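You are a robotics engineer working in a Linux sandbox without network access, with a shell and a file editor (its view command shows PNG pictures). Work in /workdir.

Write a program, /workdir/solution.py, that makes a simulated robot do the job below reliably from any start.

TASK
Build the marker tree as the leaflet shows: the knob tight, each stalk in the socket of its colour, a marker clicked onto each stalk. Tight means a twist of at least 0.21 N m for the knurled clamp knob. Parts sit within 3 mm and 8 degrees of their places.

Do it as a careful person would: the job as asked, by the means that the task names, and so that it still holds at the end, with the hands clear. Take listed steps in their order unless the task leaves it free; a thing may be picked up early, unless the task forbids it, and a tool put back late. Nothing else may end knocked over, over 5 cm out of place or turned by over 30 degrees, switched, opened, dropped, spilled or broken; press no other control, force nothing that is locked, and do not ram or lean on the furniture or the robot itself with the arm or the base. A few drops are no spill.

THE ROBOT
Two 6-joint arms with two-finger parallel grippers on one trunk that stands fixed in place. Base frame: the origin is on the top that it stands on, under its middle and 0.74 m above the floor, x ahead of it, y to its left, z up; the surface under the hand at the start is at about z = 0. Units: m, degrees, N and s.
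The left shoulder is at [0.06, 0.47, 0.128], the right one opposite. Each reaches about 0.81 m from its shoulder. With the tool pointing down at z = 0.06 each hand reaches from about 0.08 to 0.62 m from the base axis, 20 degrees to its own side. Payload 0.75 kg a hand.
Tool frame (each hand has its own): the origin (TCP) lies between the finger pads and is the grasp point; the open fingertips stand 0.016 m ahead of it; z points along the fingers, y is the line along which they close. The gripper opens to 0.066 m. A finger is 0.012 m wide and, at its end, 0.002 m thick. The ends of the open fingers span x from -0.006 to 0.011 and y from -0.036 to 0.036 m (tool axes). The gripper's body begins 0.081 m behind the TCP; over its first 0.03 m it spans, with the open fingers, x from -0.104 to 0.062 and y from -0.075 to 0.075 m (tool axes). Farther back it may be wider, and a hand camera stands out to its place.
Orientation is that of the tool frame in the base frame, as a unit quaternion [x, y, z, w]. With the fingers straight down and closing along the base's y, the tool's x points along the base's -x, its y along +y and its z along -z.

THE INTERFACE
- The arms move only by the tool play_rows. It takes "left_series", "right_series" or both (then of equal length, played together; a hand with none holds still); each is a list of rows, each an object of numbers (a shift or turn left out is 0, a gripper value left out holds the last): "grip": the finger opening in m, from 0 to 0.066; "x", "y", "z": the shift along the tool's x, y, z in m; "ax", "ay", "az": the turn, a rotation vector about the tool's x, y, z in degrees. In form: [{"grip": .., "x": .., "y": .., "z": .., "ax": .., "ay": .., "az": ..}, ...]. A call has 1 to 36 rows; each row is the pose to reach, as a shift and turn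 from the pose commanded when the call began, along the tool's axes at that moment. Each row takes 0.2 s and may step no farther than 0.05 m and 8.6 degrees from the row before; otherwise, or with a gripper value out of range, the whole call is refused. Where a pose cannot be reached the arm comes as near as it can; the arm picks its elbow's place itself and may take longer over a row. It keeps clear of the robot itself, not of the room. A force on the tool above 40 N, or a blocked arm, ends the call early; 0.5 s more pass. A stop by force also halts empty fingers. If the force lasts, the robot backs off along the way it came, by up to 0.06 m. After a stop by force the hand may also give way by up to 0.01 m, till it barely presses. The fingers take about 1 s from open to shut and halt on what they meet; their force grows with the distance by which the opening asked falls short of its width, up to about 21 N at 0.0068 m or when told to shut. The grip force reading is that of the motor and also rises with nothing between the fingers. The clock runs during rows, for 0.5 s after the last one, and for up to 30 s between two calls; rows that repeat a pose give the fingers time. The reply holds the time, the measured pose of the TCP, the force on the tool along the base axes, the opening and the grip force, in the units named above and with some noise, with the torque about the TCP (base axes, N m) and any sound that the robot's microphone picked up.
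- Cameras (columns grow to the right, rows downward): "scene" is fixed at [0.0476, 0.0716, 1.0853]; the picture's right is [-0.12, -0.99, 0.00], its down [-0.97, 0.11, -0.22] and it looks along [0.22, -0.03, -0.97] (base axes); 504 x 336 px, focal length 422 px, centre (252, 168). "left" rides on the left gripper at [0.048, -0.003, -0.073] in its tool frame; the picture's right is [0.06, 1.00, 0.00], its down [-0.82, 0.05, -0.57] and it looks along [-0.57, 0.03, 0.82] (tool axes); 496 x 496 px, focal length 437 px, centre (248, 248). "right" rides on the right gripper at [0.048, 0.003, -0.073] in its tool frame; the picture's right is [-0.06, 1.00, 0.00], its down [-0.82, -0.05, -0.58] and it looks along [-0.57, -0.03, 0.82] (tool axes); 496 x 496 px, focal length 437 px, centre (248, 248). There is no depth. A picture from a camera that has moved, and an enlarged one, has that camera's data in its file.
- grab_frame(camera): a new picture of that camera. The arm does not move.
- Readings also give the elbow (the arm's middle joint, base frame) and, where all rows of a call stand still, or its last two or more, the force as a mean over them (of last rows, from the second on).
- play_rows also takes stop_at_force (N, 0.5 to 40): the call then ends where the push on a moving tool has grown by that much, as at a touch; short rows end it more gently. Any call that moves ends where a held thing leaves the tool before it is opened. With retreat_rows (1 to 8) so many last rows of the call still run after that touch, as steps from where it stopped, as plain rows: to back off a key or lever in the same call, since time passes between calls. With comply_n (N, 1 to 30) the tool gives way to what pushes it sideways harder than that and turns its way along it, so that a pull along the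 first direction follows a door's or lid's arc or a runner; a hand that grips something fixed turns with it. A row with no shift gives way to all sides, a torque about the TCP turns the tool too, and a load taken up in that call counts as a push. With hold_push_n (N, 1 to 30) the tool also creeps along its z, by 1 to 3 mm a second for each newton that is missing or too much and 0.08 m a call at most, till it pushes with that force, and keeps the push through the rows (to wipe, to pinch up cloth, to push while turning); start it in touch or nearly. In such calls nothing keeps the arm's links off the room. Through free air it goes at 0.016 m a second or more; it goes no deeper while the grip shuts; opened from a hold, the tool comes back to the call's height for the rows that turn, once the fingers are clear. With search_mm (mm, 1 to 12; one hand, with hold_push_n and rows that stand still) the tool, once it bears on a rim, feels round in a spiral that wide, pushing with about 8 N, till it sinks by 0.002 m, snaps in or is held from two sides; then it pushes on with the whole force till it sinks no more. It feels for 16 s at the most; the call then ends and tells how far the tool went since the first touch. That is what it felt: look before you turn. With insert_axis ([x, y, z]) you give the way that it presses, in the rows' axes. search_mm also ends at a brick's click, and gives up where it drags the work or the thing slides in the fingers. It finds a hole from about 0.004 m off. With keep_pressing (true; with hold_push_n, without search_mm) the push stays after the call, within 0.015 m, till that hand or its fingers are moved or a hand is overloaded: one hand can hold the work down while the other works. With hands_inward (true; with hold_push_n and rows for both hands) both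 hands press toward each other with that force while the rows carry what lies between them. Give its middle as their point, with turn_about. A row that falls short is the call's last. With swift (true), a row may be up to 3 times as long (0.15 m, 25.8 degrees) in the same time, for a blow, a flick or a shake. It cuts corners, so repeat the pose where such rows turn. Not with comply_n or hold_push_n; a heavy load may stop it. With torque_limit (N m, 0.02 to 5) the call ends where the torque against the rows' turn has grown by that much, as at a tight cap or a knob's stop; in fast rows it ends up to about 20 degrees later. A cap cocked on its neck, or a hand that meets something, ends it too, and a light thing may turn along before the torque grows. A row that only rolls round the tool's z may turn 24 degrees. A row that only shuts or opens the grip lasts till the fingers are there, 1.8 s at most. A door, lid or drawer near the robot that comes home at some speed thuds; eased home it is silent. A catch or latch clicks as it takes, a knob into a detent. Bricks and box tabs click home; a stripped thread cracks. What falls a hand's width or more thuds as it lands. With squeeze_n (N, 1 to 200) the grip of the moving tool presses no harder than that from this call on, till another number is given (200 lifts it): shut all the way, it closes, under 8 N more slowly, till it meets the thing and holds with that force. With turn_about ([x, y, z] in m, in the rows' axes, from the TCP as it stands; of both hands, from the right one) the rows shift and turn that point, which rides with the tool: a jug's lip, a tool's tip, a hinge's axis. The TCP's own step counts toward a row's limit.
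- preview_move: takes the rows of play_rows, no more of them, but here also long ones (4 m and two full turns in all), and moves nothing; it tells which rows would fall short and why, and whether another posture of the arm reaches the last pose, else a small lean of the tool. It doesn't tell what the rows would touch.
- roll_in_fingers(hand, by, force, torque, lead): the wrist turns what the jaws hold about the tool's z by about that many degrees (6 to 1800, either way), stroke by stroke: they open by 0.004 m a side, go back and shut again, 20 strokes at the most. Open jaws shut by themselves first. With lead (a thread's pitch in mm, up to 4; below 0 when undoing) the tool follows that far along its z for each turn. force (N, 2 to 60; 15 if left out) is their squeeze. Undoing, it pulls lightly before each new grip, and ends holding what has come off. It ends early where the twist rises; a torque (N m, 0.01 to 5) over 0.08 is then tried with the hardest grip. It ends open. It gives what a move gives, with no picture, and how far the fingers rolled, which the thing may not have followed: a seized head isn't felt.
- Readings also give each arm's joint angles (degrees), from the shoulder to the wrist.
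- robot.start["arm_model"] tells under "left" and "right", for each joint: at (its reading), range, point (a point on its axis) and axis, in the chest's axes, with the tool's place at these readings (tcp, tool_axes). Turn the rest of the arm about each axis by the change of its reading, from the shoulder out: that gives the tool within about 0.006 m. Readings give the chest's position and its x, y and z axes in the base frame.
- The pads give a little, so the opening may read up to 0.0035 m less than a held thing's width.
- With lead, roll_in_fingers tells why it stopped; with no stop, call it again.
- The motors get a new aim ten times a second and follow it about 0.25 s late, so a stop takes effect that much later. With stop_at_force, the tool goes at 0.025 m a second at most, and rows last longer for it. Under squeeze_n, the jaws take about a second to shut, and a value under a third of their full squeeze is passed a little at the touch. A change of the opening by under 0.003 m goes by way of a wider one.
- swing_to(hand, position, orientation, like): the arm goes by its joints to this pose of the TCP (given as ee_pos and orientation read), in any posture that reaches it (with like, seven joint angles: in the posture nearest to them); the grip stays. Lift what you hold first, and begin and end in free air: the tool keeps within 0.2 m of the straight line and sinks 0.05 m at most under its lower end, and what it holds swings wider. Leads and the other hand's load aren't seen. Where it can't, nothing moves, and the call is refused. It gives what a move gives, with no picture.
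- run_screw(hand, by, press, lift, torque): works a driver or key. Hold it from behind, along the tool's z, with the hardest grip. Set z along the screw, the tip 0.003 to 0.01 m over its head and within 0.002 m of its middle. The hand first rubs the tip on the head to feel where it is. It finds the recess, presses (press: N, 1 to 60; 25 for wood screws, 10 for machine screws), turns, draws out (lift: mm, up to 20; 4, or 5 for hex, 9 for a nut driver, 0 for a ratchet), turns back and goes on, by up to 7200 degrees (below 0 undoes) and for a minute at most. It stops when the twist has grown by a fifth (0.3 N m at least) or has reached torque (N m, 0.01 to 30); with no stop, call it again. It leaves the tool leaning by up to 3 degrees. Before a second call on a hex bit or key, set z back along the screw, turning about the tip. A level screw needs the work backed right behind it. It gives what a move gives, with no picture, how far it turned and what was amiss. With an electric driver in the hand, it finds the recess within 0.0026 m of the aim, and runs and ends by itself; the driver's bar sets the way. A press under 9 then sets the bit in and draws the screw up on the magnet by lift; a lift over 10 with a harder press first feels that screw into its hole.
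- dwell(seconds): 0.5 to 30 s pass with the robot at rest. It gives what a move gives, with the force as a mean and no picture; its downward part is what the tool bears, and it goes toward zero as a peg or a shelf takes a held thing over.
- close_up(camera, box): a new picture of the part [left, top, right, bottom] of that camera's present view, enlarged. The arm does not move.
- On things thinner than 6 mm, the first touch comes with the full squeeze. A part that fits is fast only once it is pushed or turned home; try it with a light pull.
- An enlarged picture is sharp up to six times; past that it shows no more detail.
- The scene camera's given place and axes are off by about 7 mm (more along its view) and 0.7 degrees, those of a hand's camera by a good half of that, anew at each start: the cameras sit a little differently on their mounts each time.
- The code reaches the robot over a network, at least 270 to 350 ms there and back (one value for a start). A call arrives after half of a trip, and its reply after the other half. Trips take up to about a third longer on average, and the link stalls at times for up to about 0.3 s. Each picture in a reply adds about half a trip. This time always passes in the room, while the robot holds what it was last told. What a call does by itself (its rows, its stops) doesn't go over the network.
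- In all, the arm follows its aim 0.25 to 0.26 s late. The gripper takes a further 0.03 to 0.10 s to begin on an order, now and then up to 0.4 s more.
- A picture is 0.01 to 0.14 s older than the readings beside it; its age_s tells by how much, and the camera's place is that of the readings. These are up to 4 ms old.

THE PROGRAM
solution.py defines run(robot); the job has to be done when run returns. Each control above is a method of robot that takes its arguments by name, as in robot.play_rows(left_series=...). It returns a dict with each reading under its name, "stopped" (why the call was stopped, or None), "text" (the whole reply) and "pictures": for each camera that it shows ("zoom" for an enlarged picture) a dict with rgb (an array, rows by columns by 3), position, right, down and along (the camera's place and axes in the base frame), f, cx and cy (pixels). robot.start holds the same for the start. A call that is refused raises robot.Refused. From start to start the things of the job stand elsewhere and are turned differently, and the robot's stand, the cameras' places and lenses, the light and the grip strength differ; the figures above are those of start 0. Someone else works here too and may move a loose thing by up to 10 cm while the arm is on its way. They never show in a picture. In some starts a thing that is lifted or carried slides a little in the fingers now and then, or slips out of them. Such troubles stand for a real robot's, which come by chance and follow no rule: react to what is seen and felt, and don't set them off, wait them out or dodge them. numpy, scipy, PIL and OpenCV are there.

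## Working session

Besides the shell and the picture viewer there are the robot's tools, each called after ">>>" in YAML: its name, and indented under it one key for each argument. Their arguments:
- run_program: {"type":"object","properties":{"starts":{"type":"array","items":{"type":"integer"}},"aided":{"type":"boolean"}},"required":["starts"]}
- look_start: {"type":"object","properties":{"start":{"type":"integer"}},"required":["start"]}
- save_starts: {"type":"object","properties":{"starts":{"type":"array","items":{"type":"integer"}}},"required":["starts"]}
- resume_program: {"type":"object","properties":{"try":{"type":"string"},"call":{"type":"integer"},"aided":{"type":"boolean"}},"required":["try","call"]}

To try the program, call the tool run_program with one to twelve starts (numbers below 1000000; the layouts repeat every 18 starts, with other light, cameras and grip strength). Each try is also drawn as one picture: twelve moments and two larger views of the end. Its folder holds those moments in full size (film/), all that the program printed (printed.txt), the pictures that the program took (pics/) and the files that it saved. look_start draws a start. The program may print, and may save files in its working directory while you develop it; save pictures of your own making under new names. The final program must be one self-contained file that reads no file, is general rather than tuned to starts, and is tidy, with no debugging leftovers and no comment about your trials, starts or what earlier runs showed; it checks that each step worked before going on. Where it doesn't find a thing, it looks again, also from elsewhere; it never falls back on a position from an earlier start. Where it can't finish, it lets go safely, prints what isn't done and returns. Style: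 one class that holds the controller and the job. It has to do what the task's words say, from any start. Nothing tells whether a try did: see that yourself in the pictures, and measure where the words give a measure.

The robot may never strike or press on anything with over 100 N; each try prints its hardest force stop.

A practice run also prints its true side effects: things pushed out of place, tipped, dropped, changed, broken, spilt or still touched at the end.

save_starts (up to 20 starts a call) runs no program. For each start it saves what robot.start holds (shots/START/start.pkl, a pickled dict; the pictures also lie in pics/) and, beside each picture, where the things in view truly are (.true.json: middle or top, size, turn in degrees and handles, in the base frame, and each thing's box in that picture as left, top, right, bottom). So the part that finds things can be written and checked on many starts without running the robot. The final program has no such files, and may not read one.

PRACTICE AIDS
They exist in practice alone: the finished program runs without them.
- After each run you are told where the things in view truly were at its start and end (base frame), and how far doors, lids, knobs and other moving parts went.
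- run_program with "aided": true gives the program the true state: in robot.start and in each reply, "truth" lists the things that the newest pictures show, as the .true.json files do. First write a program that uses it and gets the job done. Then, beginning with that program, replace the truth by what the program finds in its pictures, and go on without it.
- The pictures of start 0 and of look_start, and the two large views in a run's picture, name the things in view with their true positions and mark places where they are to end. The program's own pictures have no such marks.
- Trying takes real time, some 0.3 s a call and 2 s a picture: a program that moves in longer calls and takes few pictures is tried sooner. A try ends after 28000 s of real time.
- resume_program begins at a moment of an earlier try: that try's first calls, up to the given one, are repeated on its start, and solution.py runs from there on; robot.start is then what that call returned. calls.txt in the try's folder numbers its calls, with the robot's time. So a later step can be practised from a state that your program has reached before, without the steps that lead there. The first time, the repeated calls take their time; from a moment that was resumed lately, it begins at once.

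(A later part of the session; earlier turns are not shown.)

```bash
cd /workdir && cat src/p3.py
```

```text
    # --------------------------------------------------------------------------------------- moving

    def ask(self, control, **arguments):
        try:
            reply = getattr(self.robot, control)(**arguments)
        except self.robot.Refused as refusal:
            for arm in self.arms.values():
                arm.aim = None
            raise RuntimeError(f"a call was refused: {refusal}") from refusal
        if "left_ee_pos" in reply:
            self.read(reply)
        self.caught |= "snap" in str(reply.get("heard"))
        return reply

    def aim_for(self, side, joints, heading):
        """The joint angles to ask for, so that sag and friction leave the arm at these when it comes from heading."""
        load = weight_torques(linkage(side, joints))
        sag, friction = self.arms[side].lag + (SAG + SAG_PER_NM * load, FRICTION + FRICTION_PER_NM * abs(load))
        return joints - sag + heading * friction

    def regain_aim(self, side):
        """Gives the arm a known aim where it stands, since rows are counted from the aim."""
        arm = self.arms[side]
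        arm.aim, arm.heading = self.aim_for(side, arm.joints, 0), 0
        pose = linkage(side, arm.aim).tool
        self.ask("swing_to", hand=side, position=(pose[:3, 3] / 1000).tolist(),
                 orientation=Rotation.from_matrix(pose[:3, :3]).as_quat().tolist())

    def play(self, side, aims, **options):
        """Plays rows through these joint aims; False if a torque limit ended them."""
        arm = self.arms[side]
        for first in range(0, len(aims), 36):
            batch = aims[first:first + 36]
            rows = rows_between(linkage(side, arm.aim).tool, [linkage(side, aim).tool for aim in batch])
            stopped = self.ask("play_rows", **{side + "_series": rows}, **options)["stopped"]
            arm.aim = None if stopped else batch[-1]
            if stopped and "torque grew" in stopped:
                return False
            if stopped:
                raise RuntimeError("the arm was " + stopped)
        return True

    def aims_along(self, side, waypoints, pace):
        """Aims that lead from here through joint waypoints, and the way each joint moves last."""
        aims, start, heading = [], self.arms[side].joints, np.zeros(6)
        for end in waypoints:
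            travel, before = end - start, heading
            heading = np.where(abs(travel) > 0.02, np.sign(travel), heading)
            chains = [linkage(side, start + share * travel) for share in (0, 0.5, 1)]
            count = int(max(max(norm(point_speeds(chain.twists, chain.tool[:3, 3]) @ travel) / pace,
                                norm(np.degrees(chain.twists[3:]) @ travel) / 7) for chain in chains)) + 1
            aims += [self.aim_for(side, start + travel * i / count, heading)
                     for i in range(int((heading == before).all()), count + 1)]
            start = end
        return aims, heading

    def follow(self, side, waypoints, pace=40, free=True, ease=True):
        """Moves through joint waypoints by at most pace a row, and learns from how a free move ends.

        With ease, the aim ends in the middle of the joints' friction; without, ready to go on the same way."""
        arm, goal = self.arms[side], waypoints[-1]
        if arm.aim is None:
            self.regain_aim(side)
        aims, heading = self.aims_along(side, waypoints, pace)
        unwinding = list(np.linspace(arm.aim, aims[0], int(max(abs(aims[0] - arm.aim)) / 2.5) + 2)[1:-1])
        self.play(side, unwinding + aims + (aims[-1:] * 2 + [self.aim_for(side, goal, 0)] if ease else []))
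        arm.heading = 0 if ease else heading
        if free:
            miss = np.clip(arm.joints - goal, -0.5, 0.5) * abs(heading)
            arm.lag += 0.2 * np.array([miss, -miss * heading])

    def readings_for(self, side, pose):
        """The joint readings at which the TCP truly has this pose; None out of reach."""
        joints = joints_for(side, pose @ inv(self.belief.frames[side].local))
        if joints is None:
            return None
        joints = joints - self.joint_errors(side, joints)
        return joints if (joints > LOWEST).all() and (joints < HIGHEST).all() else None

    def line_to(self, side, pose, spacing=8):
        start = self.place(side)
        motion = between(start, pose)
        count = int(norm(motion[:3]) / spacing) + 1
        waypoints = [self.readings_for(side, start @ pose_of(motion * (i + 1) / count)) for i in range(count)]
        if any(joints is None for joints in waypoints):
            raise RuntimeError("a straight move leads out of reach")
        return waypoints

    def glide(self, side, pose, pace=12, free=True, ease=True):
        self.follow(side, self.line_to(side, pose, max(pace - 1, 4)), pace, free, ease)

    def nudge(self, side, travel, rows=1):
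        """Moves the aim on by these joint angles, and across the friction of the joints that turn back."""
        arm = self.arms[side]
        heading = np.where(travel != 0, np.sign(travel), arm.heading)
        start = arm.aim + 0.8 * (self.aim_for(side, arm.joints, heading) - self.aim_for(side, arm.joints, arm.heading))
        arm.heading = heading
        self.play(side, [start + travel * (i + 1) / rows for i in range(rows)])

    def is_held_up(self, side):
        """Whether the aim has run farther ahead of the hand than the joints' friction accounts for."""
        arm = self.arms[side]
        unloaded = self.aim_for(side, arm.joints, arm.heading)
        return norm(between(linkage(side, arm.aim).tool, linkage(side, unloaded).tool)[:3]) > 11

    def steer(self, side, pose, point=(0, 0, 0)):
        """One short move that brings a point of the tool towards its place at this pose.

        The wrist moves most finely and does most; joints that would move very little or turn back stay out of it."""
        arm, now = self.arms[side], self.place(side)
        motion, scale = apart(now, pose, point), np.array([0.1, 0.1, 0.4, 0.6, 0.6, 0.6])
        slopes = motions(self.true_chain(side, arm.joints), carry(now, point)) / scale[:, None]
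        used = np.ones(6, bool)
        for least in (0.5, 1, 0):
            equations = np.vstack([slopes * used, np.eye(6) / 4])
            travel = np.linalg.lstsq(equations, np.r_[motion / scale, np.zeros(6)], rcond=None)[0]
            used &= abs(travel) >= least * FINEST_STEPS * (1 + (travel * arm.heading < 0))
        self.nudge(side, 0.9 * travel * used, int(norm(motion[:3]) / 2.5) + 1)

    def advance(self, side, motion, pace=2.5):
        """Moves the aim on by a shift of the tool along the base's axes."""
        chain = self.true_chain(side, self.arms[side].joints)
        travel = np.linalg.solve(motions(chain, chain.tool[:3, 3]), np.r_[motion, 0, 0, 0])
        self.nudge(side, travel * (abs(travel) > 0.01 * norm(motion)), int(norm(motion) / pace) + 1)

    def roll(self, side, angle, pace=23, hold=0, **options):
        """Rolls the hand about its own axis, clockwise when it points down; False if a torque limit ended it."""
        arm, count = self.arms[side], int(abs(angle) / pace) + 1
        travel = -SIDES[side] * angle * np.eye(6)[5]
        aims = [arm.aim + travel * min(i + 1, count) / count for i in range(count + hold)]
        through = self.play(side, aims, **options)
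        if not through:
            self.regain_aim(side)
        return through

    def back_off(self, side, motion):
        """Moves the hand along this shift, or as much of it as is within reach."""
        for share in (1, 0.6, 0.3):
            pose = shift(*share * motion) @ self.place(side)
            joints = self.readings_for(side, pose)
            if joints is not None and joints[2] > 12:
                return self.glide(side, pose, free=False)

    def set_fingers(self, side, opening):
        self.ask("play_rows", **{side + "_series": [{"grip": opening / 1000}] * 2})

    # ------------------------------------------------------------------------------------- planning

    def obstacles(self, side, without=None, other_joints=PARKED):
        """Rows of (point, radius) over everything that this arm must not touch."""
        skins = [carry(self.place(name), skin) for name, skin in SKINS.items()
                 if self.known(name) and name not in (without, self.arms[side].held)]
        points = np.vstack(skins + [FIXTURES])
        share = np.linspace(0, 0.7, 30)[:, None]
        pole = np.hstack([80 * Z + share * (self.place("scene")[:3, 3] - 80 * Z), 24 + 70 * share])
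        limbs = limb_points(linkage(other_side(side), other_joints), 6)
        return np.vstack([np.c_[points, np.ones(len(points))], pole, np.c_[limbs, np.linspace(50, 130, len(limbs))]])

    def clearance(self, side, joints, hand, obstacles, load=None):
        """The least distance of hand, forearm and load (its pose in the hand) from the table and the obstacles."""
        chain = self.true_chain(side, joints)
        tool, limbs = chain.tool @ self.belief.frames[side].local, limb_points(chain, 3)
        near = obstacles[norm(obstacles[:, :3] - carry(tool, (0, 0, -70)), axis=1) < 210 + obstacles[:, 3]]
        checks = [(tool, hand, near), (tool, HAND_BODY[:-1], np.c_[limbs, np.full(len(limbs), 28)]),
                  (chain.links[3], FOREARM, obstacles[obstacles[:, 2] > 160])]
        if load is not None:
            checks.append((tool @ load, MODELS[self.arms[side].held], near))
        heights = [carry(tool, solid.corners)[:, 2].min() - near[:, 2].min(initial=0) for solid in hand]
        gaps = [min(heights[:len(HAND_BODY)]), 3 * min(heights) + 12]
        for pose, solids, spheres in checks:
            local = carry(inv(pose), spheres[:, :3])
            gaps += [np.min(gap(solid, local) - spheres[:, 3], initial=99) for solid in solids]
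        return min(gaps)

    def strain(self, side, pose, hand, obstacles, room=3.5):
        """How awkward a pose of the TCP is; infinite if it is out of reach or touches something."""
        joints = self.readings_for(side, pose)
        if joints is None or joints[2] < 24 or joints[4] < 16 or max(abs(joints[3::2])) > 160:
            return np.inf
        spare = self.clearance(side, joints, hand, obstacles) - room
        if spare < 0:
            return np.inf
        return (max(0, 1 - spare / 15) ** 2 * 3 + max(0, 3 - joints[2] / 20) ** 2 + max(0, 3 - joints[4] / 15) ** 2
                + (joints[3] / 60) ** 2 + (joints[5] / 150) ** 2)

    def blind(self):
        """Whether something tall may stand where nothing is believed to be."""
        return not all(self.known(name) for name in ("foot", *self.seated_on("rack")))

    def travel(self, side, goal):
        """Takes the arm to these joint readings, as low as the things on the way allow."""
        arm = self.arms[side]
        hand = HAND_BODY + finger_room(arm.opening)
        obstacles = self.obstacles(side, other_joints=self.arms[other_side(side)].joints)
        load = self.belief.frames[arm.held].local if arm.held else None
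        start = arm.joints

        def raised(joints, angle):
            return np.r_[joints[0], max(joints[1] - angle, -80), joints[2:]]

        def room(joints):
            return self.clearance(side, joints, hand, obstacles, load)

        def tightest(route):
            least = np.inf
            for begin, end in zip([start] + route, route):
                count = int(max(abs(end - begin) / (2, 2, 2, 5, 5, 5))) + 1
                for joints in np.linspace(begin, end, count + 1)[1:]:
                    allowed = min([20] + [near + max(abs(joints - rest)[:3]) / 2 - 2 for rest, near in ends])
                    least = min(least, room(joints) - allowed)
                    if least < -25:
                        return least
            return least

        ends = [(start, room(start)), (goal, room(goal))]
        heights = [linkage(side, joints).tool[2, 3] for joints in (start, goal)]
        routes = [] if self.blind() else [[goal]]
        for detour in ([], [np.r_[(start[0] + goal[0]) / 2, PARKED[1:]]], [READY]):
            for level in (260, 330, 430) if self.blind() else (60, 110, 170, 240, 330, 430):
                first, last = (raised(joints, np.degrees(max(level - height, 0) / reach_of(side, joints)))
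                               for joints, height in zip((start, goal), heights))
                routes.append([first, *detour, last, goal])
        tried = []
        for route in routes:
            tried.append((tightest(route), route))
            if tried[-1][0] >= 0:
                break
        margin, route = max(tried, key=lambda entry: entry[0])
        if margin < -12:
            raise RuntimeError("there is no clear way for the arm")
        self.follow(side, route)

    def go_to(self, side, pose):
        joints = self.readings_for(side, pose)
        if joints is None:
            raise RuntimeError("a pose is out of reach")
        self.travel(side, joints)

    def park(self, side):
        if max(abs(self.arms[side].joints - PARKED)) > 5:
            self.travel(side, PARKED)

    def viewpoint(self, side, target, distance, wish):
        """A free pose from which the hand's camera sees a point, as near to the wished attitude as may be."""
        hand, obstacles = HAND_BODY + finger_room(FULL_OPENING), self.obstacles(side)
        mount = camera_mount(side)
        sight = carry(mount, distance * unit(Z - 0.17 * Y))
        tall = {name: (self.place(name), MODELS[name]) for name in ("leaflet", *SOCKETS) if self.known(name)}
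        best = (np.inf, None)
        for heading, tilt in itertools.product(range(0, 360, 20), (-20, 0, 20, 40)):
            pose = shift(*target) @ pointing_down(heading, tilt) @ shift(*-sight)
            cost = (norm(between(wish, pose)[3:]) / 25) ** 2
            if cost < best[0]:
                eye = (pose @ mount)[:3, 3]
                hidden = cast(tall, eye, unit(target - eye)[None]).depth[0] < distance - 25
                best = min(best, (cost + 30 * hidden + self.strain(side, pose, hand, obstacles, 25), pose),
                           key=lambda entry: entry[0])
        return best[1]

    def within_reach(self, side, pose):
        joints = self.readings_for(side, pose)
        return joints is not None and joints[2] > 19

    def grip_cost(self, side, pose, hand, obstacles):
        """How awkward it is to come to a grip and lift from it; one that has just failed costs more."""
        if not (self.within_reach(side, pose @ shift(z=-45)) and self.within_reach(side, shift(z=LIFT) @ pose)):
            return np.inf
        failures = sum(other == side and norm(between(pose, missed)) < 25 for other, missed in self.missed_grips)
        return self.strain(side, pose, hand, obstacles) + 2 * failures

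    def plan(self, name, goals, upright=False):
        """The easiest way to take a part and bring it to one of the goals, given as (cost, pose)."""
        hand = HAND_BODY + finger_room(opening_for(name))
        best, here = SimpleNamespace(cost=np.inf, name=name), self.place(name)
        for side in SIDES:
            around, ahead = self.obstacles(side), self.obstacles(side, name)
            for extra, grips in grip_choices(name, here, upright):
                if extra < best.cost:
                    cost, grip = cheapest((self.grip_cost(side, here @ grip, hand, around), grip) for grip in grips)
                    if extra + cost < best.cost:
                        cost += extra + self.best_goal(side, grip, goals, hand, ahead)[0]
                        if cost < best.cost:
                            best = SimpleNamespace(cost=cost, name=name, side=side, grip=grip)
        return best

    def best_goal(self, side, grip, goals, hand, obstacles, held=False):
        """The easiest of the goals for a part in this grip; once it is held, narrower margins have to do."""
        room, hover = (0.5, HOVER - 10) if held else (3.5, HOVER)
        return cheapest((extra + self.strain(side, shift(z=4) @ goal @ grip, hand, obstacles, room), goal)
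                        for extra, goal in goals
                        if extra < np.inf and self.within_reach(side, shift(z=hover) @ goal @ grip))
```

```bash
cd /workdir && cat src/p4.py
```

```text
    # -------------------------------------------------------------------------------------- looking

    def picture(self, camera):
        picture = self.ask("grab_frame", camera=camera)["pictures"][camera]
        if camera in SIDES:
            self.read_camera(camera, picture)
            self.loosen(camera)
        return prepare(picture["rgb"], picture["f"], (picture["cx"], picture["cy"]), camera_frame(camera))

    def enlarged(self, camera, point, size):
        """An enlarged picture of so many pixels round a point."""
        lens = self.lenses[camera]
        middle = project(lens, self.place(camera_frame(camera)), point)
        corner = np.clip(middle - size / 2, 0, lens.size - size).astype(int).tolist()
        picture = self.ask("close_up", camera=camera, box=corner + [edge + size for edge in corner])["pictures"]["zoom"]
        return prepare(picture["rgb"], picture["f"], (picture["cx"], picture["cy"]), camera_frame(camera))

    def overview(self):
        """The scene camera's whole view, three times enlarged, pieced together from nine tiles."""
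        plain = self.ask("grab_frame", camera="scene")["pictures"]["scene"]
        height, width = plain["rgb"].shape[:2]
        whole = cv2.resize(plain["rgb"], None, fx=3, fy=3).astype(np.float32)
        for row, column in itertools.product(range(3), repeat=2):
            area = [column * width // 3, row * height // 3, (column + 1) * width // 3, (row + 1) * height // 3]
            tile = self.ask("close_up", camera="scene", box=area)["pictures"]["zoom"]["rgb"]
            part = whole[3 * area[1]:3 * area[3], 3 * area[0]:3 * area[2]]
            part[:] = cv2.resize(tile, part.shape[1::-1]) * (part.mean((0, 1)) / tile.mean((0, 1)))
        self.table_view = prepare(whole, 3 * plain["f"], (3 * plain["cx"], 3 * plain["cy"]), "scene")
        return self.table_view

    def look(self, side):
        """Takes a picture with a hand's camera and fits all that is known to it."""
        view, arm = self.picture(side), self.arms[side]
        if not arm.held and arm.opening > 30 and self.see(view, side):
            arm.fingers_seen = True
        for name in SEARCH_ORDER[1:]:
            if self.known(name) and not self.is_held(name) and self.see(view, name) is False and self.is_loose(name):
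                self.anchor(name, self.place(name), MISLAID)
                self.see(view, name)
        return view

    def look_at(self, side, target, distance, swerve=0, lean=0):
        """Looks at a point, from the arm's own side or so far round from it; None if the camera cannot get there."""
        heading = np.degrees(np.arctan2(target[1] - 470 * SIDES[side], target[0] - 60))
        pose = self.viewpoint(side, np.array(target, float), distance, pointing_down(heading + swerve, lean))
        if pose is None:
            return None
        self.park(other_side(side))
        self.go_to(side, pose)
        if not self.arms[side].held and self.arms[side].opening < FULL_OPENING - 5:
            self.set_fingers(side, FULL_OPENING)
        return self.look(side)

    def nearer_first(self, point):
        return sorted(SIDES, key=lambda side: (bool(self.arms[side].held), -SIDES[side] * point[1]))

    def missing(self):
        return [name for name in PARTS if not self.known(name)]

    def find_missing(self, view):
        for name in SEARCH_ORDER:
            if not self.known(name) and (name not in self.seats or self.seats[name][0] == "rack"):
                if not self.find(view, name) and name in MARKERS:
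                    break

    def search_views(self):
        """Pictures round where the missing parts were last seen, from the scene camera, and all over the table."""
        spots = [self.last_seen[name] for name in self.missing() if name in self.last_seen and not self.blind()]
        for swerve, spot in itertools.product((0, 70, -70), spots):
            yield self.look_at(self.nearer_first(spot)[0], (*spot[:2], 10), 320, swerve, 20)
        for side in SIDES:
            self.park(side)
        yield self.overview()
        for swerve, side in itertools.product((0, 80, -80), SIDES):
            for x, y in SWEEP:
                yield self.look_at(side, (x, y * SIDES[side], 0), 420 if self.blind() else 330, swerve, 20)

    def locate(self, *names):
        """Makes sure that one of these parts is known, by a search for all that are missing."""
        if not any(map(self.known, names)):
            for view in filter(None, self.search_views()):
                self.find_missing(view)
                if not self.missing():
                    break
        if not any(map(self.known, names)):
            self.vain_searches += 1
            raise RuntimeError(f"{label(names[0])} is nowhere to be seen")

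    def survey(self):
        """Finds the things, and learns the errors of each arm and camera from several looks at them."""
        for side, arm in self.arms.items():
            self.follow(side, [np.r_[arm.joints[0], arm.joints[1] - 20, arm.joints[2:]], PARKED])
        self.find_missing(self.overview())
        self.locate("foot")
        for side in ("right", "left"):
            foot, own = self.place("foot")[:3, 3] + 30 * Z, (260, 270 * SIDES[side], 0)
            for target, distance, swerve in ((foot, 330, 0), (foot, 250, 65), (foot, 250, -65), (own, 330, 0)):
                view = self.look_at(side, target, 420 if self.blind() else distance, swerve)
                if view:
                    self.find_missing(view)
        for name in self.missing()[:1]:
            self.locate(name)

    def measure_boss(self, side, swerve):
        """Turns the believed foot to its square boss, by the directions of the edges in an enlarged picture."""
        view = self.look_at(side, carry(self.place("foot"), BOSS_TOP * Z), 150, swerve, 20)
        if not view:
            return False
        self.insist(view, "foot")
        foot = self.place("foot")
        view = self.enlarged(side, carry(foot, BOSS_TOP * Z), 124)
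        eye = inv(foot) @ self.place(view.camera)
        x, y = np.meshgrid(*[np.arange(-9, 9.1, 0.2)] * 2)
        points = np.dstack([x, y, np.full_like(x, BOSS_TOP - 0.4)])
        down, right = np.gradient(cv2.GaussianBlur(sample(view.tone, project(view, eye, points))[..., 0], (0, 0), 1.5))
        stud = rod(5, BOSS_TOP - 1, STUD_TOP + 1, "metal")
        clear = np.isinf(pierce(stud, eye[:3, 3], unit(points.reshape(-1, 3) - eye[:3, 3]))[0])
        slopes = (right + 1j * down)[clear.reshape(x.shape) & (np.hypot(x, y) < 8)]
        vote = (slopes ** 4 / (abs(slopes) ** 2 + 1e-12)).sum() / (abs(slopes) ** 2).sum()
        if abs(vote) > 0.3:
            self.spin("foot", np.degrees(np.angle(vote)) / 4)
        return abs(vote) > 0.3

    def track(self, view, name):
        """Fits a body and what is joined to it, allowing for a slide in the fingers or a small push.

        Returns the share of their edges that the picture bears out; None if too little is in sight to tell."""
        root = self.root(name)
        counts = {other: self.edges(view, other).bounding.sum()
                  for other in MODELS if self.known(other) and self.root(other) == root}
        largest = sorted(counts, key=counts.get, reverse=True)
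        shown = [other for other in largest if counts[other] >= 14 and (other in largest[:4] or other == name)]
        if not shown:
            return None

        def fitted():
            for other in shown:
                self.see(view, other)
            return np.average([self.support(view, other) for other in shown], weights=list(map(counts.get, shown)))

        before = copy.deepcopy(self.belief)
        share = fitted()
        if share < (0.85 if len(shown) == 1 else 0.72):
            steady, self.belief = self.belief, before
            if self.is_held(name):
                pad = self.pad(self.belief.frames[name].parent, name)
                self.unsettle(name, ROLLED if name in MARKERS else SLID, pad)
            else:
                self.unsettle(root, (5, 5, 0, 0, 0, 4))
            if (loose := fitted()) > share + 0.1:
                return loose
            self.belief = steady
        return share if share >= 0.35 or sum(counts.values()) >= 30 else None

    def shows(self, view, name, needed=LEAST_SUPPORT):
        """Whether a fitted body is borne out by a picture; None if too little of it is in sight."""
        return bool(self.support(view, name) > needed) if self.edges(view, name).bounding.sum() >= 20 else None

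    def insist(self, view, name):
        """Fails, with the belief put right as far as this picture allows, unless a body is where it was."""
        share, root = self.track(view, name), self.root(name)
        if share is None:
            return
        if share < (LEAST_SUPPORT if root == name else 0.35):
            self.mirages.append(self.place(root)[:3, 3])
            self.forget(root)
            self.find_missing(view)
        elif root == name:
            if name in (*MARKERS, *SOCKETS) and share < 0.85 and self.find(view, name, share + 0.08, self.place(name)):
                raise RuntimeError(f"{label(name)} rests otherwise than it seemed")
            return
        elif name not in (*MARKERS, *SOCKETS) or self.shows(view, name, 0.3) is not False:
            return
        elif root == "rack" or name not in self.seats:
            self.forget(name)
        raise RuntimeError(f"{label(name)} is not where it was")

    def evidence(self, view, name):
        """By how many the edges of a body that the picture bears out exceed those that it does not."""
        return (2 * self.support(view, name) - 1) * self.edges(view, name).bounding.sum()

    def find_in_fingers(self, view, side):
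        """Looks for a held part that has swung far round the pads, rolled between them, or slid down to its shaft."""
        name, before = self.arms[side].held, self.belief
        pad, pose, guesses = self.pad(side, name), self.place(name), []
        slides = range(0, int(STALK_LENGTHS[name]) - 30, 5) if name in SOCKETS else (0,)
        rolls = range(-40, 41, 8) if name in MARKERS else (0,)
        for slide, swing, roll in itertools.product(slides, range(-48, 49, 8), rolls):
            guess = pad @ turn(Y, swing) @ turn(X, roll) @ inv(pad) @ pose @ shift(z=-slide)
            edges = outline(view, self.place(view.camera), {**self.bodies(view), name: (guess, MODELS[name])}, name)
            if edges.bounding.sum() >= 20:
                score = best_shifts(view, edges, 12)[0][0] * likeness(view, edges)
                guesses.append((score * np.sqrt(edges.bounding.sum()), guess))
        best = (max(self.evidence(view, name), 0) + 0.15 * self.edges(view, name).bounding.sum(), before)
        for _, guess in sorted(guesses, key=lambda entry: -entry[0])[:6]:
            self.belief = copy.deepcopy(before)
            self.anchor(name, guess, (3, 0.6, 4, 5, 5, 5) if name in MARKERS else (3, 0.6, 4, 1.5, 5, 1.5), side, pad)
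            self.see(view, name)
            best = better(best, (self.evidence(view, name), self.belief))
        self.belief = best[1]

    def confirm(self, side, name=None):
        """Fits the held part and a body to a new picture."""
        view, held = self.picture(side), self.arms[side].held
        if held and not self.holds(side):
            raise RuntimeError(f"{label(held)} has left the fingers")
        if held and (self.track(view, held) or 0) < 0.65:
            self.find_in_fingers(view, side)
        if name:
            self.insist(view, name)
```

```bash
cd /workdir && sed -n 1,260p src/p1.py
```

```text
"""Builds the marker tree: cross, washer and knob onto the foot, then the stalks and the markers.

Every part has a small model of rods, boxes and balls. The edges of these models are fitted to the
pictures, and one Kalman filter keeps the places of the parts together with the errors of the arms
and cameras. Lengths are in mm and angles in degrees; poses are 4 x 4 matrices.
"""
import copy
import itertools
from collections import Counter
from contextlib import contextmanager
from types import SimpleNamespace

import cv2
import numpy as np
from numpy.linalg import inv, norm
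from scipy.spatial import ConvexHull
from scipy.spatial.transform import Rotation

X, Y, Z = np.eye(3)


# ---------------------------------------------------------------------------------------- poses

def shift(x=0.0, y=0.0, z=0.0):
    pose = np.eye(4)
    pose[:3, 3] = x, y, z
    return pose


def turn(axis, degrees):
    x, y, z = axis
    skew = np.array([[0, -z, y], [z, 0, -x], [-y, x, 0]])
    angle = np.radians(degrees)
    pose = np.eye(4)
    pose[:3, :3] += np.sin(angle) * skew + (1 - np.cos(angle)) * skew @ skew
    return pose


def pose_of(motion):
    """The pose for a shift and a rotation vector."""
    angle = norm(motion[3:])
    return shift(*motion[:3]) @ turn(motion[3:] / max(angle, 1e-12), angle)


def between(start, end):
    """The shift and rotation vector from one pose to another, along the axes of the first."""
    change = inv(start) @ end
    return np.r_[change[:3, 3], Rotation.from_matrix(change[:3, :3]).as_rotvec(degrees=True)]


def rows_between(start, poses):
    """The rows that lead through these poses; a turn that passes half a circle is counted on."""
    rows, last = [], np.zeros(3)
    for pose in poses:
        motion = between(start, pose)
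        last = min((motion[3:], motion[3:] - 360 * unit(motion[3:])), key=lambda way: norm(way - last))
        rows.append(dict(zip(("x", "y", "z", "ax", "ay", "az"), np.r_[motion[:3] / 1000, last].round(6).tolist())))
    return rows


def apart(start, end, point=(0, 0, 0)):
    """The shift of a point and the rotation vector from one pose to another, along the base's axes."""
    return np.r_[carry(end, point) - carry(start, point), start[:3, :3] @ between(start, end)[3:]]


def carry(pose, points):
    return np.asarray(points) @ pose[:3, :3].T + pose[:3, 3]


def unit(vectors):
    return vectors / (norm(vectors, axis=-1, keepdims=True) + 1e-9)


def angle_between(first, second):
    return np.degrees(np.arccos(np.clip(first @ second, -1, 1)))


def twists(axes, points):
    """Columns of (speed at the origin, spin) for one degree about each axis through its point."""
    spins = np.radians(axes)
    return np.hstack([np.cross(points, spins), spins]).T


def point_speeds(columns, point):
    return columns[:3] + np.cross(columns[3:].T, point).T


# --------------------------------------------------------------------------------------- solids

COLOURS = {
    "table": (1, 1, 1), "paper": (1.05, 1.05, 1.05), "panel": (1.06, 1.06, 1.06),
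    "black": (0.28, 0.28, 0.28), "hole": (0.16, 0.16, 0.16), "slate": (0.42, 0.43, 0.46),
    "metal": (0.75, 0.75, 0.75), "steel": (0.6, 0.6, 0.6), "grey": (0.92, 0.93, 0.95), "wood": (0.54, 0.41, 0.34),
    "red": (0.77, 0.34, 0.33), "yellow": (1, 0.86, 0.4), "green": (0.35, 0.6, 0.41),
    "blue": (0.34, 0.47, 0.78),
}


def tones(rgb):
    """Brightness, red against green and yellow against blue, of colours relative to the table."""
    mix = np.array([[1 / 3, 0.8, 0.4], [1 / 3, -0.8, 0.4], [1 / 3, 0, -0.8]], np.float32)
    return np.sqrt(np.asarray(rgb, np.float32) + 0.02) @ mix


def wedge(corners, colour="black"):
    """A convex solid between two four-sided faces."""
    corners = np.array(corners, float)
    planes = np.unique(ConvexHull(corners).equations.round(6), axis=0)
    return SimpleNamespace(corners=corners, planes=planes, radius=0, tone=tones(COLOURS[colour]))


def box(x0, x1, y0, y1, z0, z1, colour="black"):
    plan = ((x0, y0), (x1, y0), (x1, y1), (x0, y1))
    return wedge([(x, y, z) for z in (z0, z1) for x, y in plan], colour)


def rod(radius, z0, z1, colour, x=0, y=0):
    solid = box(x - radius, x + radius, y - radius, y + radius, z0, z1, colour)
    solid.planes = np.array([[0, 0, -1, z0], [0, 0, 1, -z1]], float)
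    solid.radius, solid.centre, solid.round = radius, solid.corners.mean(0), X + Y
    return solid


def ball(radius, z, colour):
    solid = rod(radius, z - radius, z + radius, colour)
    solid.round = X + Y + Z
    return solid


def hole(radius, z, x=0, y=0):
    return rod(radius, z - 0.01, z + 0.01, "hole", x, y)


def gap(solid, points):
    """How far each point lies outside the solid, at the least."""
    gaps = (solid.planes[:, :3] @ points.T + solid.planes[:, 3:]).max(0)
    if solid.radius:
        gaps = np.maximum(gaps, norm((points - solid.centre) * solid.round, axis=1) - solid.radius)
    return gaps


def skin(solid):
    """Points spread over the surface of the solid."""
    low, high = solid.corners.min(0), solid.corners.max(0)
    spacing = np.clip((high - low).max() / 20, 3, 14)
    grid = [np.linspace(a, b, 2 * int((b - a) / spacing / 2 + 0.5) + 1) for a, b in zip(low, high)]
    points = np.stack(np.meshgrid(*grid), -1).reshape(-1, 3)
    return points[abs(gap(solid, points)) < spacing / 2]


def pierce(solid, eye, rays):
    """How far each ray goes until it enters the solid, and the normal there."""
    slopes = rays @ solid.planes[:, :3].T + 1e-12
    crossings = -(solid.planes[:, :3] @ eye + solid.planes[:, 3]) / slopes
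    entries = np.where(slopes < 0, crossings, -np.inf)
    near, far = entries.max(1), np.where(slopes > 0, crossings, np.inf).min(1)
    normals = solid.planes[entries.argmax(1), :3]
    if solid.radius:
        start, ways = (eye - solid.centre) * solid.round, rays * solid.round
        a, b = (ways ** 2).sum(1) + 1e-12, ways @ start
        root = np.sqrt(np.maximum(b * b - a * (start @ start - solid.radius ** 2), 0))
        entry = (-b - root) / a
        normals = np.where((entry > near)[:, None], unit(start + ways * entry[:, None]), normals)
        near, far = np.maximum(near, entry), np.minimum(far, (root - b) / a)
    return np.where((near > 0) & (near < far), near, np.inf), normals


def rims(solid, eye, spacing):
    """Rows of (point, direction) along every line of the solid that may show as an edge."""
    def line(start, end):
        count = int(norm(end - start) / spacing)
        share = (np.arange(count)[:, None] + 0.5) / max(count, 1)
        return np.hstack([start + (end - start) * share, np.tile(unit(end - start), (count, 1))])

    def circle(centre, radius, first, second):
        angles = np.linspace(0, 2 * np.pi, int(6.3 * radius / spacing) + 4, endpoint=False)[:, None]
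        cos, sin = np.cos(angles), np.sin(angles)
        return np.hstack([centre + radius * (first * cos + second * sin), second * cos - first * sin])

    if not solid.radius:
        pairs = [(i + k, (i + 1) % 4 + k) for k in (0, 4) for i in range(4)] + [(i, i + 4) for i in range(4)]
        return np.vstack([line(solid.corners[i], solid.corners[j]) for i, j in pairs])
    away = (eye - solid.centre) * solid.round
    cos = min(solid.radius / (norm(away) + 1e-9), 1)
    middle = solid.centre + unit(away) * solid.radius * cos
    width, across = solid.radius * np.sqrt(1 - cos ** 2), unit(np.cross(away + 1e-6 * X, Z))
    if solid.round[2]:
        return circle(middle, width, across, unit(np.cross(away, across)))
    half = Z * np.ptp(solid.corners[:, 2]) / 2
    parts = [circle(solid.centre + half, solid.radius, X, Y)]
    if half[2] > 0.1:
        parts.append(circle(solid.centre - half, solid.radius, X, Y))
        parts += [line(foot - half, foot + half) for foot in (middle + across * width, middle - across * width)]
    return np.vstack(parts)


# ------------------------------------------------------------------------------------ the parts

SOCKETS = {"red": (85, 0), "yellow": (0, -52), "blue": (-72, 0), "green": (0, 60)}
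RACK_HOLES = {"red": (26, 33), "yellow": (-26, 33), "blue": (78, 33), "green": (-78, 33)}
STALK_LENGTHS = {"red": 68.5, "yellow": 88.5, "blue": 108.5, "green": 128.5}
MARKERS = ("first marker", "second marker", "third marker", "fourth marker")
POST_TOP, BOSS_TOP, STUD_TOP, THREAD_PITCH = 49.5, 58, 76, 1.25
HUB_TOP, SOCKET_TOP, WASHER_TOP, KNOB_TOP = 10, 22, 9, 16
PEG_LENGTH, TIP_LENGTH, BALL_CENTRE, RACK_FLOOR = 16.5, 7, 20.3, 6

MODELS = {
    "foot": [rod(60, 0, 16, "slate"), rod(14, 16, POST_TOP, "metal"),
             box(-6, 6, -6, 6, POST_TOP, BOSS_TOP, "metal"), rod(3.9, BOSS_TOP, STUD_TOP, "metal")],
    "cross": [box(6.3, 16, -16, 16, 0, HUB_TOP), box(-16, -6.3, -16, 16, 0, HUB_TOP),
              box(-7, 7, 6.3, 16, 0, HUB_TOP), box(-7, 7, -16, -6.3, 0, HUB_TOP),
              box(15, 85, -8.9, 8.9, 0, HUB_TOP), box(-72, -15, -8.9, 8.9, 0, HUB_TOP),
              box(-8.9, 8.9, 15, 60, 0, HUB_TOP), box(-8.9, 8.9, -52, -15, 0, HUB_TOP)]
    + [solid for colour, (x, y) in SOCKETS.items() for solid in (
        rod(11, 0, 4, "black", x, y), rod(11, 4, SOCKET_TOP, colour, x, y),
        hole(4.3, SOCKET_TOP, x, y))],
    "washer": [rod(14, 0, WASHER_TOP, "metal"), hole(4.4, WASHER_TOP)],
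    "knob": [rod(11, 0, 4, "black"), rod(14.7, 4, KNOB_TOP, "black"), hole(4.2, KNOB_TOP)],
    "rack": [box(-102, 102, -50, 50, 0, 6, "wood"), box(-102, 102, 15, 50, 6, 20, "wood")],
    "leaflet": [box(-210, 210, 0, 302, -1, 0, "paper"), rod(34, 0, 0.15, "slate", 147, 62)]
    + [box(x, x + 101, y, y + 131.5, 0, 0.1, "panel" if (i + j) % 2 else "table")
       for i, x in enumerate((-202, -101, 0, 101)) for j, y in enumerate((7, 138.5))],
    **{colour: [rod(3.95, 0.7, 16.8, "steel"), rod(7.5, 16.8, 45.7, colour),
                rod(3.92, 46.3, length - TIP_LENGTH, "black"), rod(2.45, length - TIP_LENGTH, length - 0.9, "steel")]
       for colour, length in STALK_LENGTHS.items()},
    **{name: [rod(6.7, 0, 12, "black"), ball(12.5, BALL_CENTRE, "grey")] for name in MARKERS},
}
SKINS = {name: np.vstack([skin(solid) for solid in solids]) for name, solids in MODELS.items()}


# ------------------------------------------------------------------------------------- the arms

SIDES = {"left": 1, "right": -1}
FULL_OPENING, CAMERA_PLACE = 66, (48, 0, -73)
LOWEST, HIGHEST = np.array([[-170, -100, 6, -170, 0, -170], [170, 67, 174, 170, 122, 170]])
STIFFNESS = np.radians([43, 265, 227, 10, 37, 10.4])  # N m for each degree that a joint trails
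SAG, SAG_PER_NM = np.array([0.04, 0.05, 0.3, 0, 0.12, 0]), np.array([0, 0.17, 0.03, 2.9, 0.7, 0])
FRICTION, FRICTION_PER_NM = np.array([0.28, 0.13, 0.52, 0.12, 0.16, 0.33]), np.array([0, 0.105, 0, 0, 0, 0])
FINEST_STEPS = np.array([0.15, 0.1, 0.15, 0.04, 0.04, 0.3])
PARKED, READY = np.array([[-30.0, -28, 105, 0, 100, 0], [35, -35, 95, 0, 105, 0]])
FIXTURES = np.vstack([skin(solid) for solid in [rod(50, 0, 95, "black")] + [
    solid for y in (470, -470) for solid in (rod(98, 0, 14, "black", 60, y), rod(62, 0, 140, "black", 60, y),
                                             box(-130, 0, y - 50, y + 50, 0, 65))]])
HAND_BODY = [box(-20, 20, -76, 76, -100, -70), box(20, 62, -14, 14, -100, -70),
             box(-70, -20, -30, 30, -140, -90), box(-128, -70, -30, 30, -140, -90),
             box(-45, 25, -35, 35, -215, -100)]
FOREARM = [box(-25, 25, -35, 35, -200, 100)]


def fingers(opening):
    """The fingertips as the hand's camera sees them."""
    corners = ((7.65, 0, 16), (-2.35, 0, 16), (-2.35, 1.65, 16), (7.65, 1.65, 16),
               (23.4, 7.6, -62), (-30, 7.6, -62), (-30, 35.6, -62), (23.4, 35.6, -62))
    return [wedge([(x, sign * (opening / 2 + y), z) for x, y, z in corners]) for sign in (-1, 1)]


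def finger_room(opening):
    """The room that the whole fingers take up."""
    sections = ((17, -3, 8, 2), (-2, -7, 11, 12), (-45, -30, 32, 27), (-70, -30, 32, 27))
    faces = [np.array([(x0, 0, z), (x1, 0, z), (x1, y, z), (x0, y, z)]) + Y * opening / 2 for z, x0, x1, y in sections]
```

```bash
cd /workdir && cat dev/tail.py | head -150; cat dev/jall.py dev/jrelay.py dev/jdrop.py; cat dev/sum.sh
```

```text
# ---- development wrapper
import base64, zlib, pickle, time, os, sys, traceback
np.set_printoptions(precision=1,suppress=True,linewidth=200)
class Dev(MarkerTreeJob):
    def __init__(s,robot):
        s.out=open('dev.txt','w');s.log=[('start',{},robot.start)];s.n=0;s.npic=0;s.moves=[];s.view=None;s.t0=time.time()
        if STATES:
            key=[k for k in STATES if k is None or abs(k-robot.start['t'])<.06][0];vars(s).update(pickle.loads(zlib.decompress(base64.b64decode(STATES[key]))));s.robot=robot;s.reply=robot.start
            if 'left_ee_pos' in robot.start: s.read(robot.start)
            s.table_view=None
            if not hasattr(s,'lenses'): s.lenses={c:SimpleNamespace(focal=437,centre=np.array([248,248]),size=np.array([496,496])) for c in SIDES}
        else: super().__init__(robot)
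    def say(s,*a): print('[%d t%.0f r%.0f]'%(s.n,s.reply['t'],time.time()-s.t0),*a,file=s.out,flush=True)
    def flush(s):
        if s.view is not None:
            v=s.view;s.view=None;k=2 if v.size[0]<600 else 1
            im=cv2.resize(np.clip(v.rgb,0,255).astype(np.uint8),None,fx=k,fy=k,interpolation=cv2.INTER_CUBIC).copy()
            for name in s.bodies(v):
                if name=='leaflet' and k==2: continue
                e=s.edges(v,name)
                if not len(e.pixels): continue
                m,f=find_edges(v,e,e.pixels,2.5)
                for a,ok,b in zip(e.pixels,f&(abs(m)<1.2),e.bounding):
                    cv2.circle(im,(int((a[0]*k-.5)*16),int((a[1]*k-.5)*16)),18,(0,255,0) if ok else (255,0,255) if b else (0,160,255),-1,cv2.LINE_AA,4)
            cv2.imwrite('o%03d.jpg'%v.n,im[...,::-1],[1,85])
    def ask(s,control,**kw):
        s.flush();r=super().ask(control,**kw);s.n+=1;s.log.append((control,kw,r))
        x=[l for l in r['text'].split('\n') if not l.startswith(('left_','right_','chest','t:','left joints','right joints'))]
        if control not in('grab_frame','close_up') and (any(x) or r.get('stopped')): s.say(control,r.get('stopped') or '',' | '.join(x)[:400])
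        return r
    def resting_places(s,n):
        if s.table_view is None: s.overview()
        return super().resting_places(n)
    def keep(s,v): v.n=s.n;s.view=v;return v
    def picture(s,c):
        v=s.keep(super().picture(c))
        if c in SIDES: v.state=s.state();pickle.dump(v.state,open('s%03d.pkl'%s.n,'wb'))
        return v
    def enlarged(s,*a): return s.keep(super().enlarged(*a))
    def overview(s): return s.keep(super().overview())
    def state(s): return copy.deepcopy({k:v for k,v in vars(s).items() if k not in('robot','out','log','n','npic','moves','view','t0','reply','table_view')})
    def mark(s,tag): s.say('MARK',tag);pickle.dump(s.state(),open('m_%s.pkl'%tag.replace(' ','_'),'wb'))
    def load(s,f): vars(s).update(pickle.load(open(f,'rb')));s.read(s.robot.start)
    def support(s,v,n): s.sup=super().support(v,n);return s.sup
    def fit(s,*a): s.chi=super().fit(*a);return s.chi
    def see(s,v,n,*a,**k):
        rel=lambda:(inv(s.place(v.camera))@s.place(n))
        s.sup=s.chi=-1;a0=rel();r=super().see(v,n,*a,**k)
        if r is not None: s.say('  see',v.camera[0],n,r,'sup %.2f chi %.0f'%(s.sup,s.chi),between(a0,rel()),s.place(n)[:3,3])
        return r
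    def find(s,v,n,*a):
        r=super().find(v,n,*a);s.say('  find',v.camera[0],n,r,*((s.place(n)[:3,3],'tilt %.0f'%angle_between(s.place(n)[:3,2],Z),'sup %.2f'%s.support(v,n)) if r else ()));return r
    def steer(s,side,pose,point=(0,0,0)):
        m=apart(s.place(side),pose,point);super().steer(side,pose,point);s.say('steer',m,'->',apart(s.place(side),pose,point))
    def follow(s,side,w,pace=40,free=True,ease=True):
        a=s.arms[side];q0=a.joints;lag=a.lag.copy();super().follow(side,w,pace,free,ease)
        s.moves.append((side,q0,w[-2] if len(w)>1 else q0,w[-1],a.joints,lag,free,pace))
        s.say('move',side[0],len(w),'q',w[-1],'err',np.array2string(a.joints-w[-1],precision=2),linkage(side,a.joints).tool[:3,3]-linkage(side,w[-1]).tool[:3,3])
    def tr(s,*names):
        s.say('TRUTH',*[f"{t['name'][-6:]} {np.array(t['centre'])*1000} y{t['yaw']} t{t['tilt']};" for t in s.reply.get('truth',[]) if not names or any(n in t['name'] for n in names)])
    def mount(s,step):
        s.say('STEP',step.title);s.mark('%03d'%s.n)
        try: super().mount(step)
        except RuntimeError as e: s.say('FAIL',e);raise
    def tighten(s):
        s.say('STEP tighten');s.mark('%03d'%s.n)
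        try: super().tighten()
        except RuntimeError as e: s.say('FAIL',e);raise
    def inspect(s): s.say('STEP inspect');s.mark('%03d'%s.n);super().inspect()
    def grasp(s,p):
        s.say('PLAN',p.name,p.side,'%.1f'%p.cost,'tilt %.0f'%angle_between(-p.grip[:3,2],Z),s.place(p.name)[:3,3]);super().grasp(p);s.say('GRASP open %.1f'%s.arms[p.side].opening,between(s.place(p.side),s.place(p.name)@p.grip))
    def rehearse(s,q):
        r=super().rehearse(q);s.say('REHEARSE',q,' '.join('%s:%.1f'%(p.name[:3],p.cost) for _,p in r));return r
    def line_up(s,side,parent,seat,*a):
        r=super().line_up(side,parent,seat,*a);s.say('LINED',r,apart(s.place(parent)@seat,s.place(s.arms[side].held)),'open %.1f'%s.arms[side].opening,'lead %.1f'%s.lead(side));return r
    def lead(s,side):
        a=s.arms[side];return norm(between(linkage(side,a.aim).tool,linkage(side,s.aim_for(side,a.joints,a.heading)).tool)[:3])
    def lower(s,side,parent,seat,*a):
        super().lower(side,parent,seat,*a);s.say('LOWERED',apart(s.place(parent)@seat,s.place(s.arms[side].held)),'open %.1f'%s.arms[side].opening,s.reply[side+'_force'])
    def advance(s,side,m,*a):
        p=s.place(side)[:3,3];super().advance(side,m,*a);s.say('advance',m[2],s.place(side)[:3,3]-p,s.reply[side+'_force'])
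    def roll(s,side,*a,**k):
        r=super().roll(side,*a,**k);s.say('roll',a,r,'q6 %.1f'%s.arms[side].joints[5],'twist %.2f'%s.twist(side),'open %.1f'%s.arms[side].opening,s.place(side)[:3,3]);return r
    def check_seat(s,side,name,step,seat,*a):
        try: super().check_seat(side,name,step,seat,*a)
        finally: s.say('SEAT',name,s.over_seat(name,step.parent,seat) if s.known(name) else None)
    def report(s):
        for side in SIDES: s.say(side,'offsets',s.belief.errors[s.slots[side+' offsets']],'sag',np.array2string(s.belief.errors[s.slots[side+' sag']],precision=2),'cam',s.belief.errors[s.slots[side+' camera']],'lag',np.array2string(s.arms[side].lag.ravel(),precision=2))
        s.say(*[f'{n}:{s.place(n)[:3,3]}' for n in MODELS if s.known(n)])
def run(robot):
    d=Dev(robot)
    try: job(d)
    except Exception: print(traceback.format_exc()[-1500:]);d.say(traceback.format_exc())
    finally:
        d.flush();d.report();pickle.dump(d.log,open('log.pkl','wb'));pickle.dump(d.moves,open('moves.pkl','wb'))
def job(d):
    d.run()
def job(d):
    rng=np.random.default_rng(int(d.robot.start['pictures']['scene']['rgb'].sum())%100000)
    todo={STALK_STEPS[i].title for i in rng.permutation(4)[:3]}|{MARKER_STEPS[rng.integers(4)].title}
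    fetch=Dev.fetch
    def f(s,step):
        if step.title in todo:
            todo.discard(step.title);s.locate(*s.spare(step));s.say('FORCED relay',step.title)
            s.relay(step,s.plan_step(step,s.goals(step)).name,0)
        fetch(s,step)
    Dev.fetch=f
    d.run()
def job(d):
    rng=np.random.default_rng(int(abs(d.robot.start['right_ee_pos'][0])*1e4)+int(d.robot.start['pictures']['scene']['rgb'].sum())%1000)
    s_,m_=rng.permutation(list(SOCKETS)),rng.permutation(MARKERS)
    low={str(s_[0]),str(m_[0])}
    high={str(s_[1]):rng.uniform(50,80),str(m_[1]):rng.uniform(20,60),str(rng.choice(['knob','washer','cross'])):rng.uniform(30,60)}
    d.say('DROPS',low,high)
    def drop(side):
        d.say('FORCED',d.arms[side].held,d.place(d.arms[side].held)[:3,3]);d.set_fingers(side,d.arms[side].opening+12);d.set_fingers(side,0);raise RuntimeError('forced drop')
    take=Dev.take
    def t(s,plan):
        take(s,plan)
        if plan.name in low: low.discard(plan.name);drop(plan.side)
        if plan.name in high:
            s.back_off(plan.side,high.pop(plan.name)*Z);drop(plan.side)
    Dev.take=t
    d.run()
#!/bin/bash
# sum.sh RUN : short summary
cd /workdir/runs; for d in $1_start*/; do echo "== $d calls $(wc -l < $d/calls.txt) $(tail -1 $d/dev.txt | cut -d']' -f1)"; grep -E "FAIL|Traceback|passed its limit|left the tool|blocked" $d/dev.txt | cut -c1-110 | uniq -f3 | head -${2:-12}; done
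```

```bash
cd /workdir && grep -E "STEP|FAIL|PLAN|GRASP|LINED|LOWERED|SEAT|FORCED" runs/028_start27/dev.txt | sed -n '20,75p' | cut -c1-150; cat dev/m.py
```

```text
[160 t335 r472] LINED True [-0.3 -0.   4.9 -0.1 -0.   0.1] open 28.9 lead 1.8
[164 t341 r479] LOWERED [ 0.8  1.5 -0.2  0.6 -0.1 -0.1] open 28.8 [-1.2, -1.3, 10.9]
[167 t345 r484] PLAN knob left 2.4 tilt 0 [140.2  21.6   0. ]
[179 t374 r508] GRASP open 28.9 [-1.7  1.  -1.1 -0.  -0.3  0.1]
[189 t392 r534] LINED True [-0.5 -0.4 10.  -0.  -0.   0.1] open 28.9 lead 0.9
[192 t396 r541] LOWERED [ 0.9 -0.8  4.4 -0.5 -0.5  0.1] open 28.7 [-2.0, 3.5, 18.3]
[199 t407 r554] SEAT knob [ 0.3 -0.1  6.7  0.   0.1  0. ]
[199 t407 r554] STEP tighten
[199 t407 r555] PLAN knob left 2.1 tilt 0 [300.  161.7  76.4]
[208 t428 r576] GRASP open 28.6 [-0.  -0.1  0.6 -0.   0.2  0.1]
[248 t542 r728] SEAT knob [ 0.2  0.1  0.7  0.2 -0.   0. ]
[248 t542 r728] STEP the red stalk in its socket
[248 t542 r728] FORCED relay the red stalk in its socket
[259 t550 r744] PLAN red right 9.8 tilt 55 [ 228.1 -150.1    6.8]
[266 t572 r761] FAIL the red stalk is not where it was
[268 t578 r765] STEP the red stalk in its socket
[268 t578 r765] PLAN red left 6.1 tilt 15 [ 228.  -145.7    6.1]
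[280 t609 r789] GRASP open 13.7 [ 0.4 -0.3  2.7 -0.1 -0.1 -0. ]
[280 t609 r789] FAIL a straight move leads out of reach
[282 t611 r792] STEP the red stalk in its socket
[291 t626 r809] LINED True [-0.5  0.9 16.7  0.6 -0.   0.1] open 13.7 lead 2.0
[297 t634 r819] LOWERED [ 1.3 -0.6 -0.1  0.2 -0.7 -0.1] open 13.7 [-0.6, 2.5, 12.9]
[301 t638 r826] SEAT red [-0.   0.4 -0.9  0.3  1.1 -0. ]
[301 t638 r826] STEP the yellow stalk in its socket
[301 t638 r826] FORCED relay the yellow stalk in its socket
[312 t646 r845] PLAN yellow right 8.3 tilt 55 [217.4 -98.3   5.9]
[322 t689 r881] GRASP open 13.7 [-0.7 -0.5 -0.3 -0.1  0.1 -0.2]
[333 t713 r911] LINED True [-0.4 -0.6  6.5 -0.3  0.4 -0.2] open 13.7 lead 2.3
[335 t716 r913] LOWERED [-0.3 -0.9  6.3 -0.   0.4  0.1] open 13.6 [3.1, -0.9, 16.5]
[338 t721 r918] PLAN yellow right 7.5 tilt 55 [ 327.3 -201.7    7.4]
[347 t737 r934] GRASP open 13.7 [-1.  -0.3  0.6  0.3 -0.1 -0.2]
[357 t764 r975] LINED True [ 0.5  0.3 19.1  0.3  0.  -0.1] open 13.7 lead 1.8
[360 t768 r981] LOWERED [ 0.2  1.2 14.8  1.1  0.4 -0.2] open 13.7 [0.2, -4.1, 8.0]
[361 t768 r983] FAIL the yellow stalk did not go home
[363 t772 r1000] STEP the yellow stalk in its socket
[370 t799 r1037] LINED True [ 0.  -1.5 16.9 -1.3 -0.3  0.2] open 13.7 lead 1.2
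[376 t809 r1054] LOWERED [ 1.4  0.2  0.7 -0.2 -0.3 -0.3] open 13.7 [-2.6, 1.4, 7.6]
[380 t815 r1065] SEAT yellow [-0.3 -0.1  0.3  1.4 -0.3  0. ]
[380 t815 r1065] STEP the blue stalk in its socket
[380 t815 r1065] FORCED relay the blue stalk in its socket
[392 t829 r1096] PLAN blue right 8.3 tilt 55 [ 242.2 -199.6    5.8]
[403 t860 r1122] GRASP open 13.7 [-1.3  0.2 -1.8  0.2  0.2 -0. ]
[414 t882 r1157] LINED True [ 0.2  0.9  6.1  0.4 -0.1 -0.5] open 13.6 lead 3.9
[416 t885 r1160] LOWERED [ 0.1  0.8  6.   0.5 -0.1 -0.4] open 13.7 [5.2, 1.1, 17.9]
[419 t890 r1167] PLAN blue right 7.6 tilt 55 [ 328.6 -194.1    7.4]
[428 t906 r1186] GRASP open 13.7 [-1.  -0.1  0.6 -0.2 -0.   0.2]
[438 t934 r1234] LINED True [ 0.1  0.7 16.7  0.2  0.3 -0.2] open 13.7 lead 2.0
[440 t937 r1240] LOWERED [ 0.8  1.7 16.2  0.8 -0.3 -0.2] open 13.7 [-3.2, -2.6, 7.5]
[441 t937 r1242] FAIL the blue stalk did not go home
[443 t941 r1251] STEP the blue stalk in its socket
[450 t957 r1278] LINED True [-0.6 -0.3 19.1 -0.1  0.1  0.1] open 13.7 lead 1.3
[452 t962 r1284] LOWERED [-0.5  0.8 16.9  0.6  0.1  0.1] open 13.7 [0.7, -3.4, 6.9]
[453 t962 r1286] FAIL the blue stalk did not go home
[455 t965 r1295] STEP the blue stalk in its socket
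[463 t988 r1335] LINED True [-1.8 -1.2 16.5 -0.2  0.6 -0.4] open 13.7 lead 0.7
[465 t991 r1341] LOWERED [-1.4  0.1 15.   0.2  0.1  1.7] open 13.7 [-2.2, -4.3, 6.5]
import sys,glob
sys.path.insert(0,'/workdir/dev')
from mont import mont
d=glob.glob(f'/workdir/runs/{sys.argv[1]}')[0];fs=[]
for x in sys.argv[2].split(','):
    fs+=[f'{d}/o{int(x):03d}.jpg'] if x.isdigit() else sorted(glob.glob(f'{d}/pics/{int(x[1:]):03d}_*.png'))[:1] if x[0]=='p' else glob.glob(f'{d}/film/*')[:0]+[sorted(glob.glob(f'{d}/film/*.png'))[int(x[1:])]]
mont(fs,'/workdir/v/m.png',int(sys.argv[3]) if len(sys.argv)>3 else 2,int(sys.argv[4]) if len(sys.argv)>4 else 740)
```

```bash
cd /workdir && export OMP_NUM_THREADS=1 OPENBLAS_NUM_THREADS=1 PYTHONPATH=$PYTHONPATH:/workdir/dev; ls runs/028_start27/o4[3-6]*.jpg | xargs -n1 basename | tr '\n' ' '; python3 dev/m.py 028_start27 432,434,437,441 2 640
```

```text
o430.jpg o432.jpg o434.jpg o437.jpg o441.jpg o443.jpg o445.jpg o447.jpg o450.jpg o453.jpg o455.jpg o457.jpg o459.jpg o462.jpg o466.jpg o468.jpg 
```

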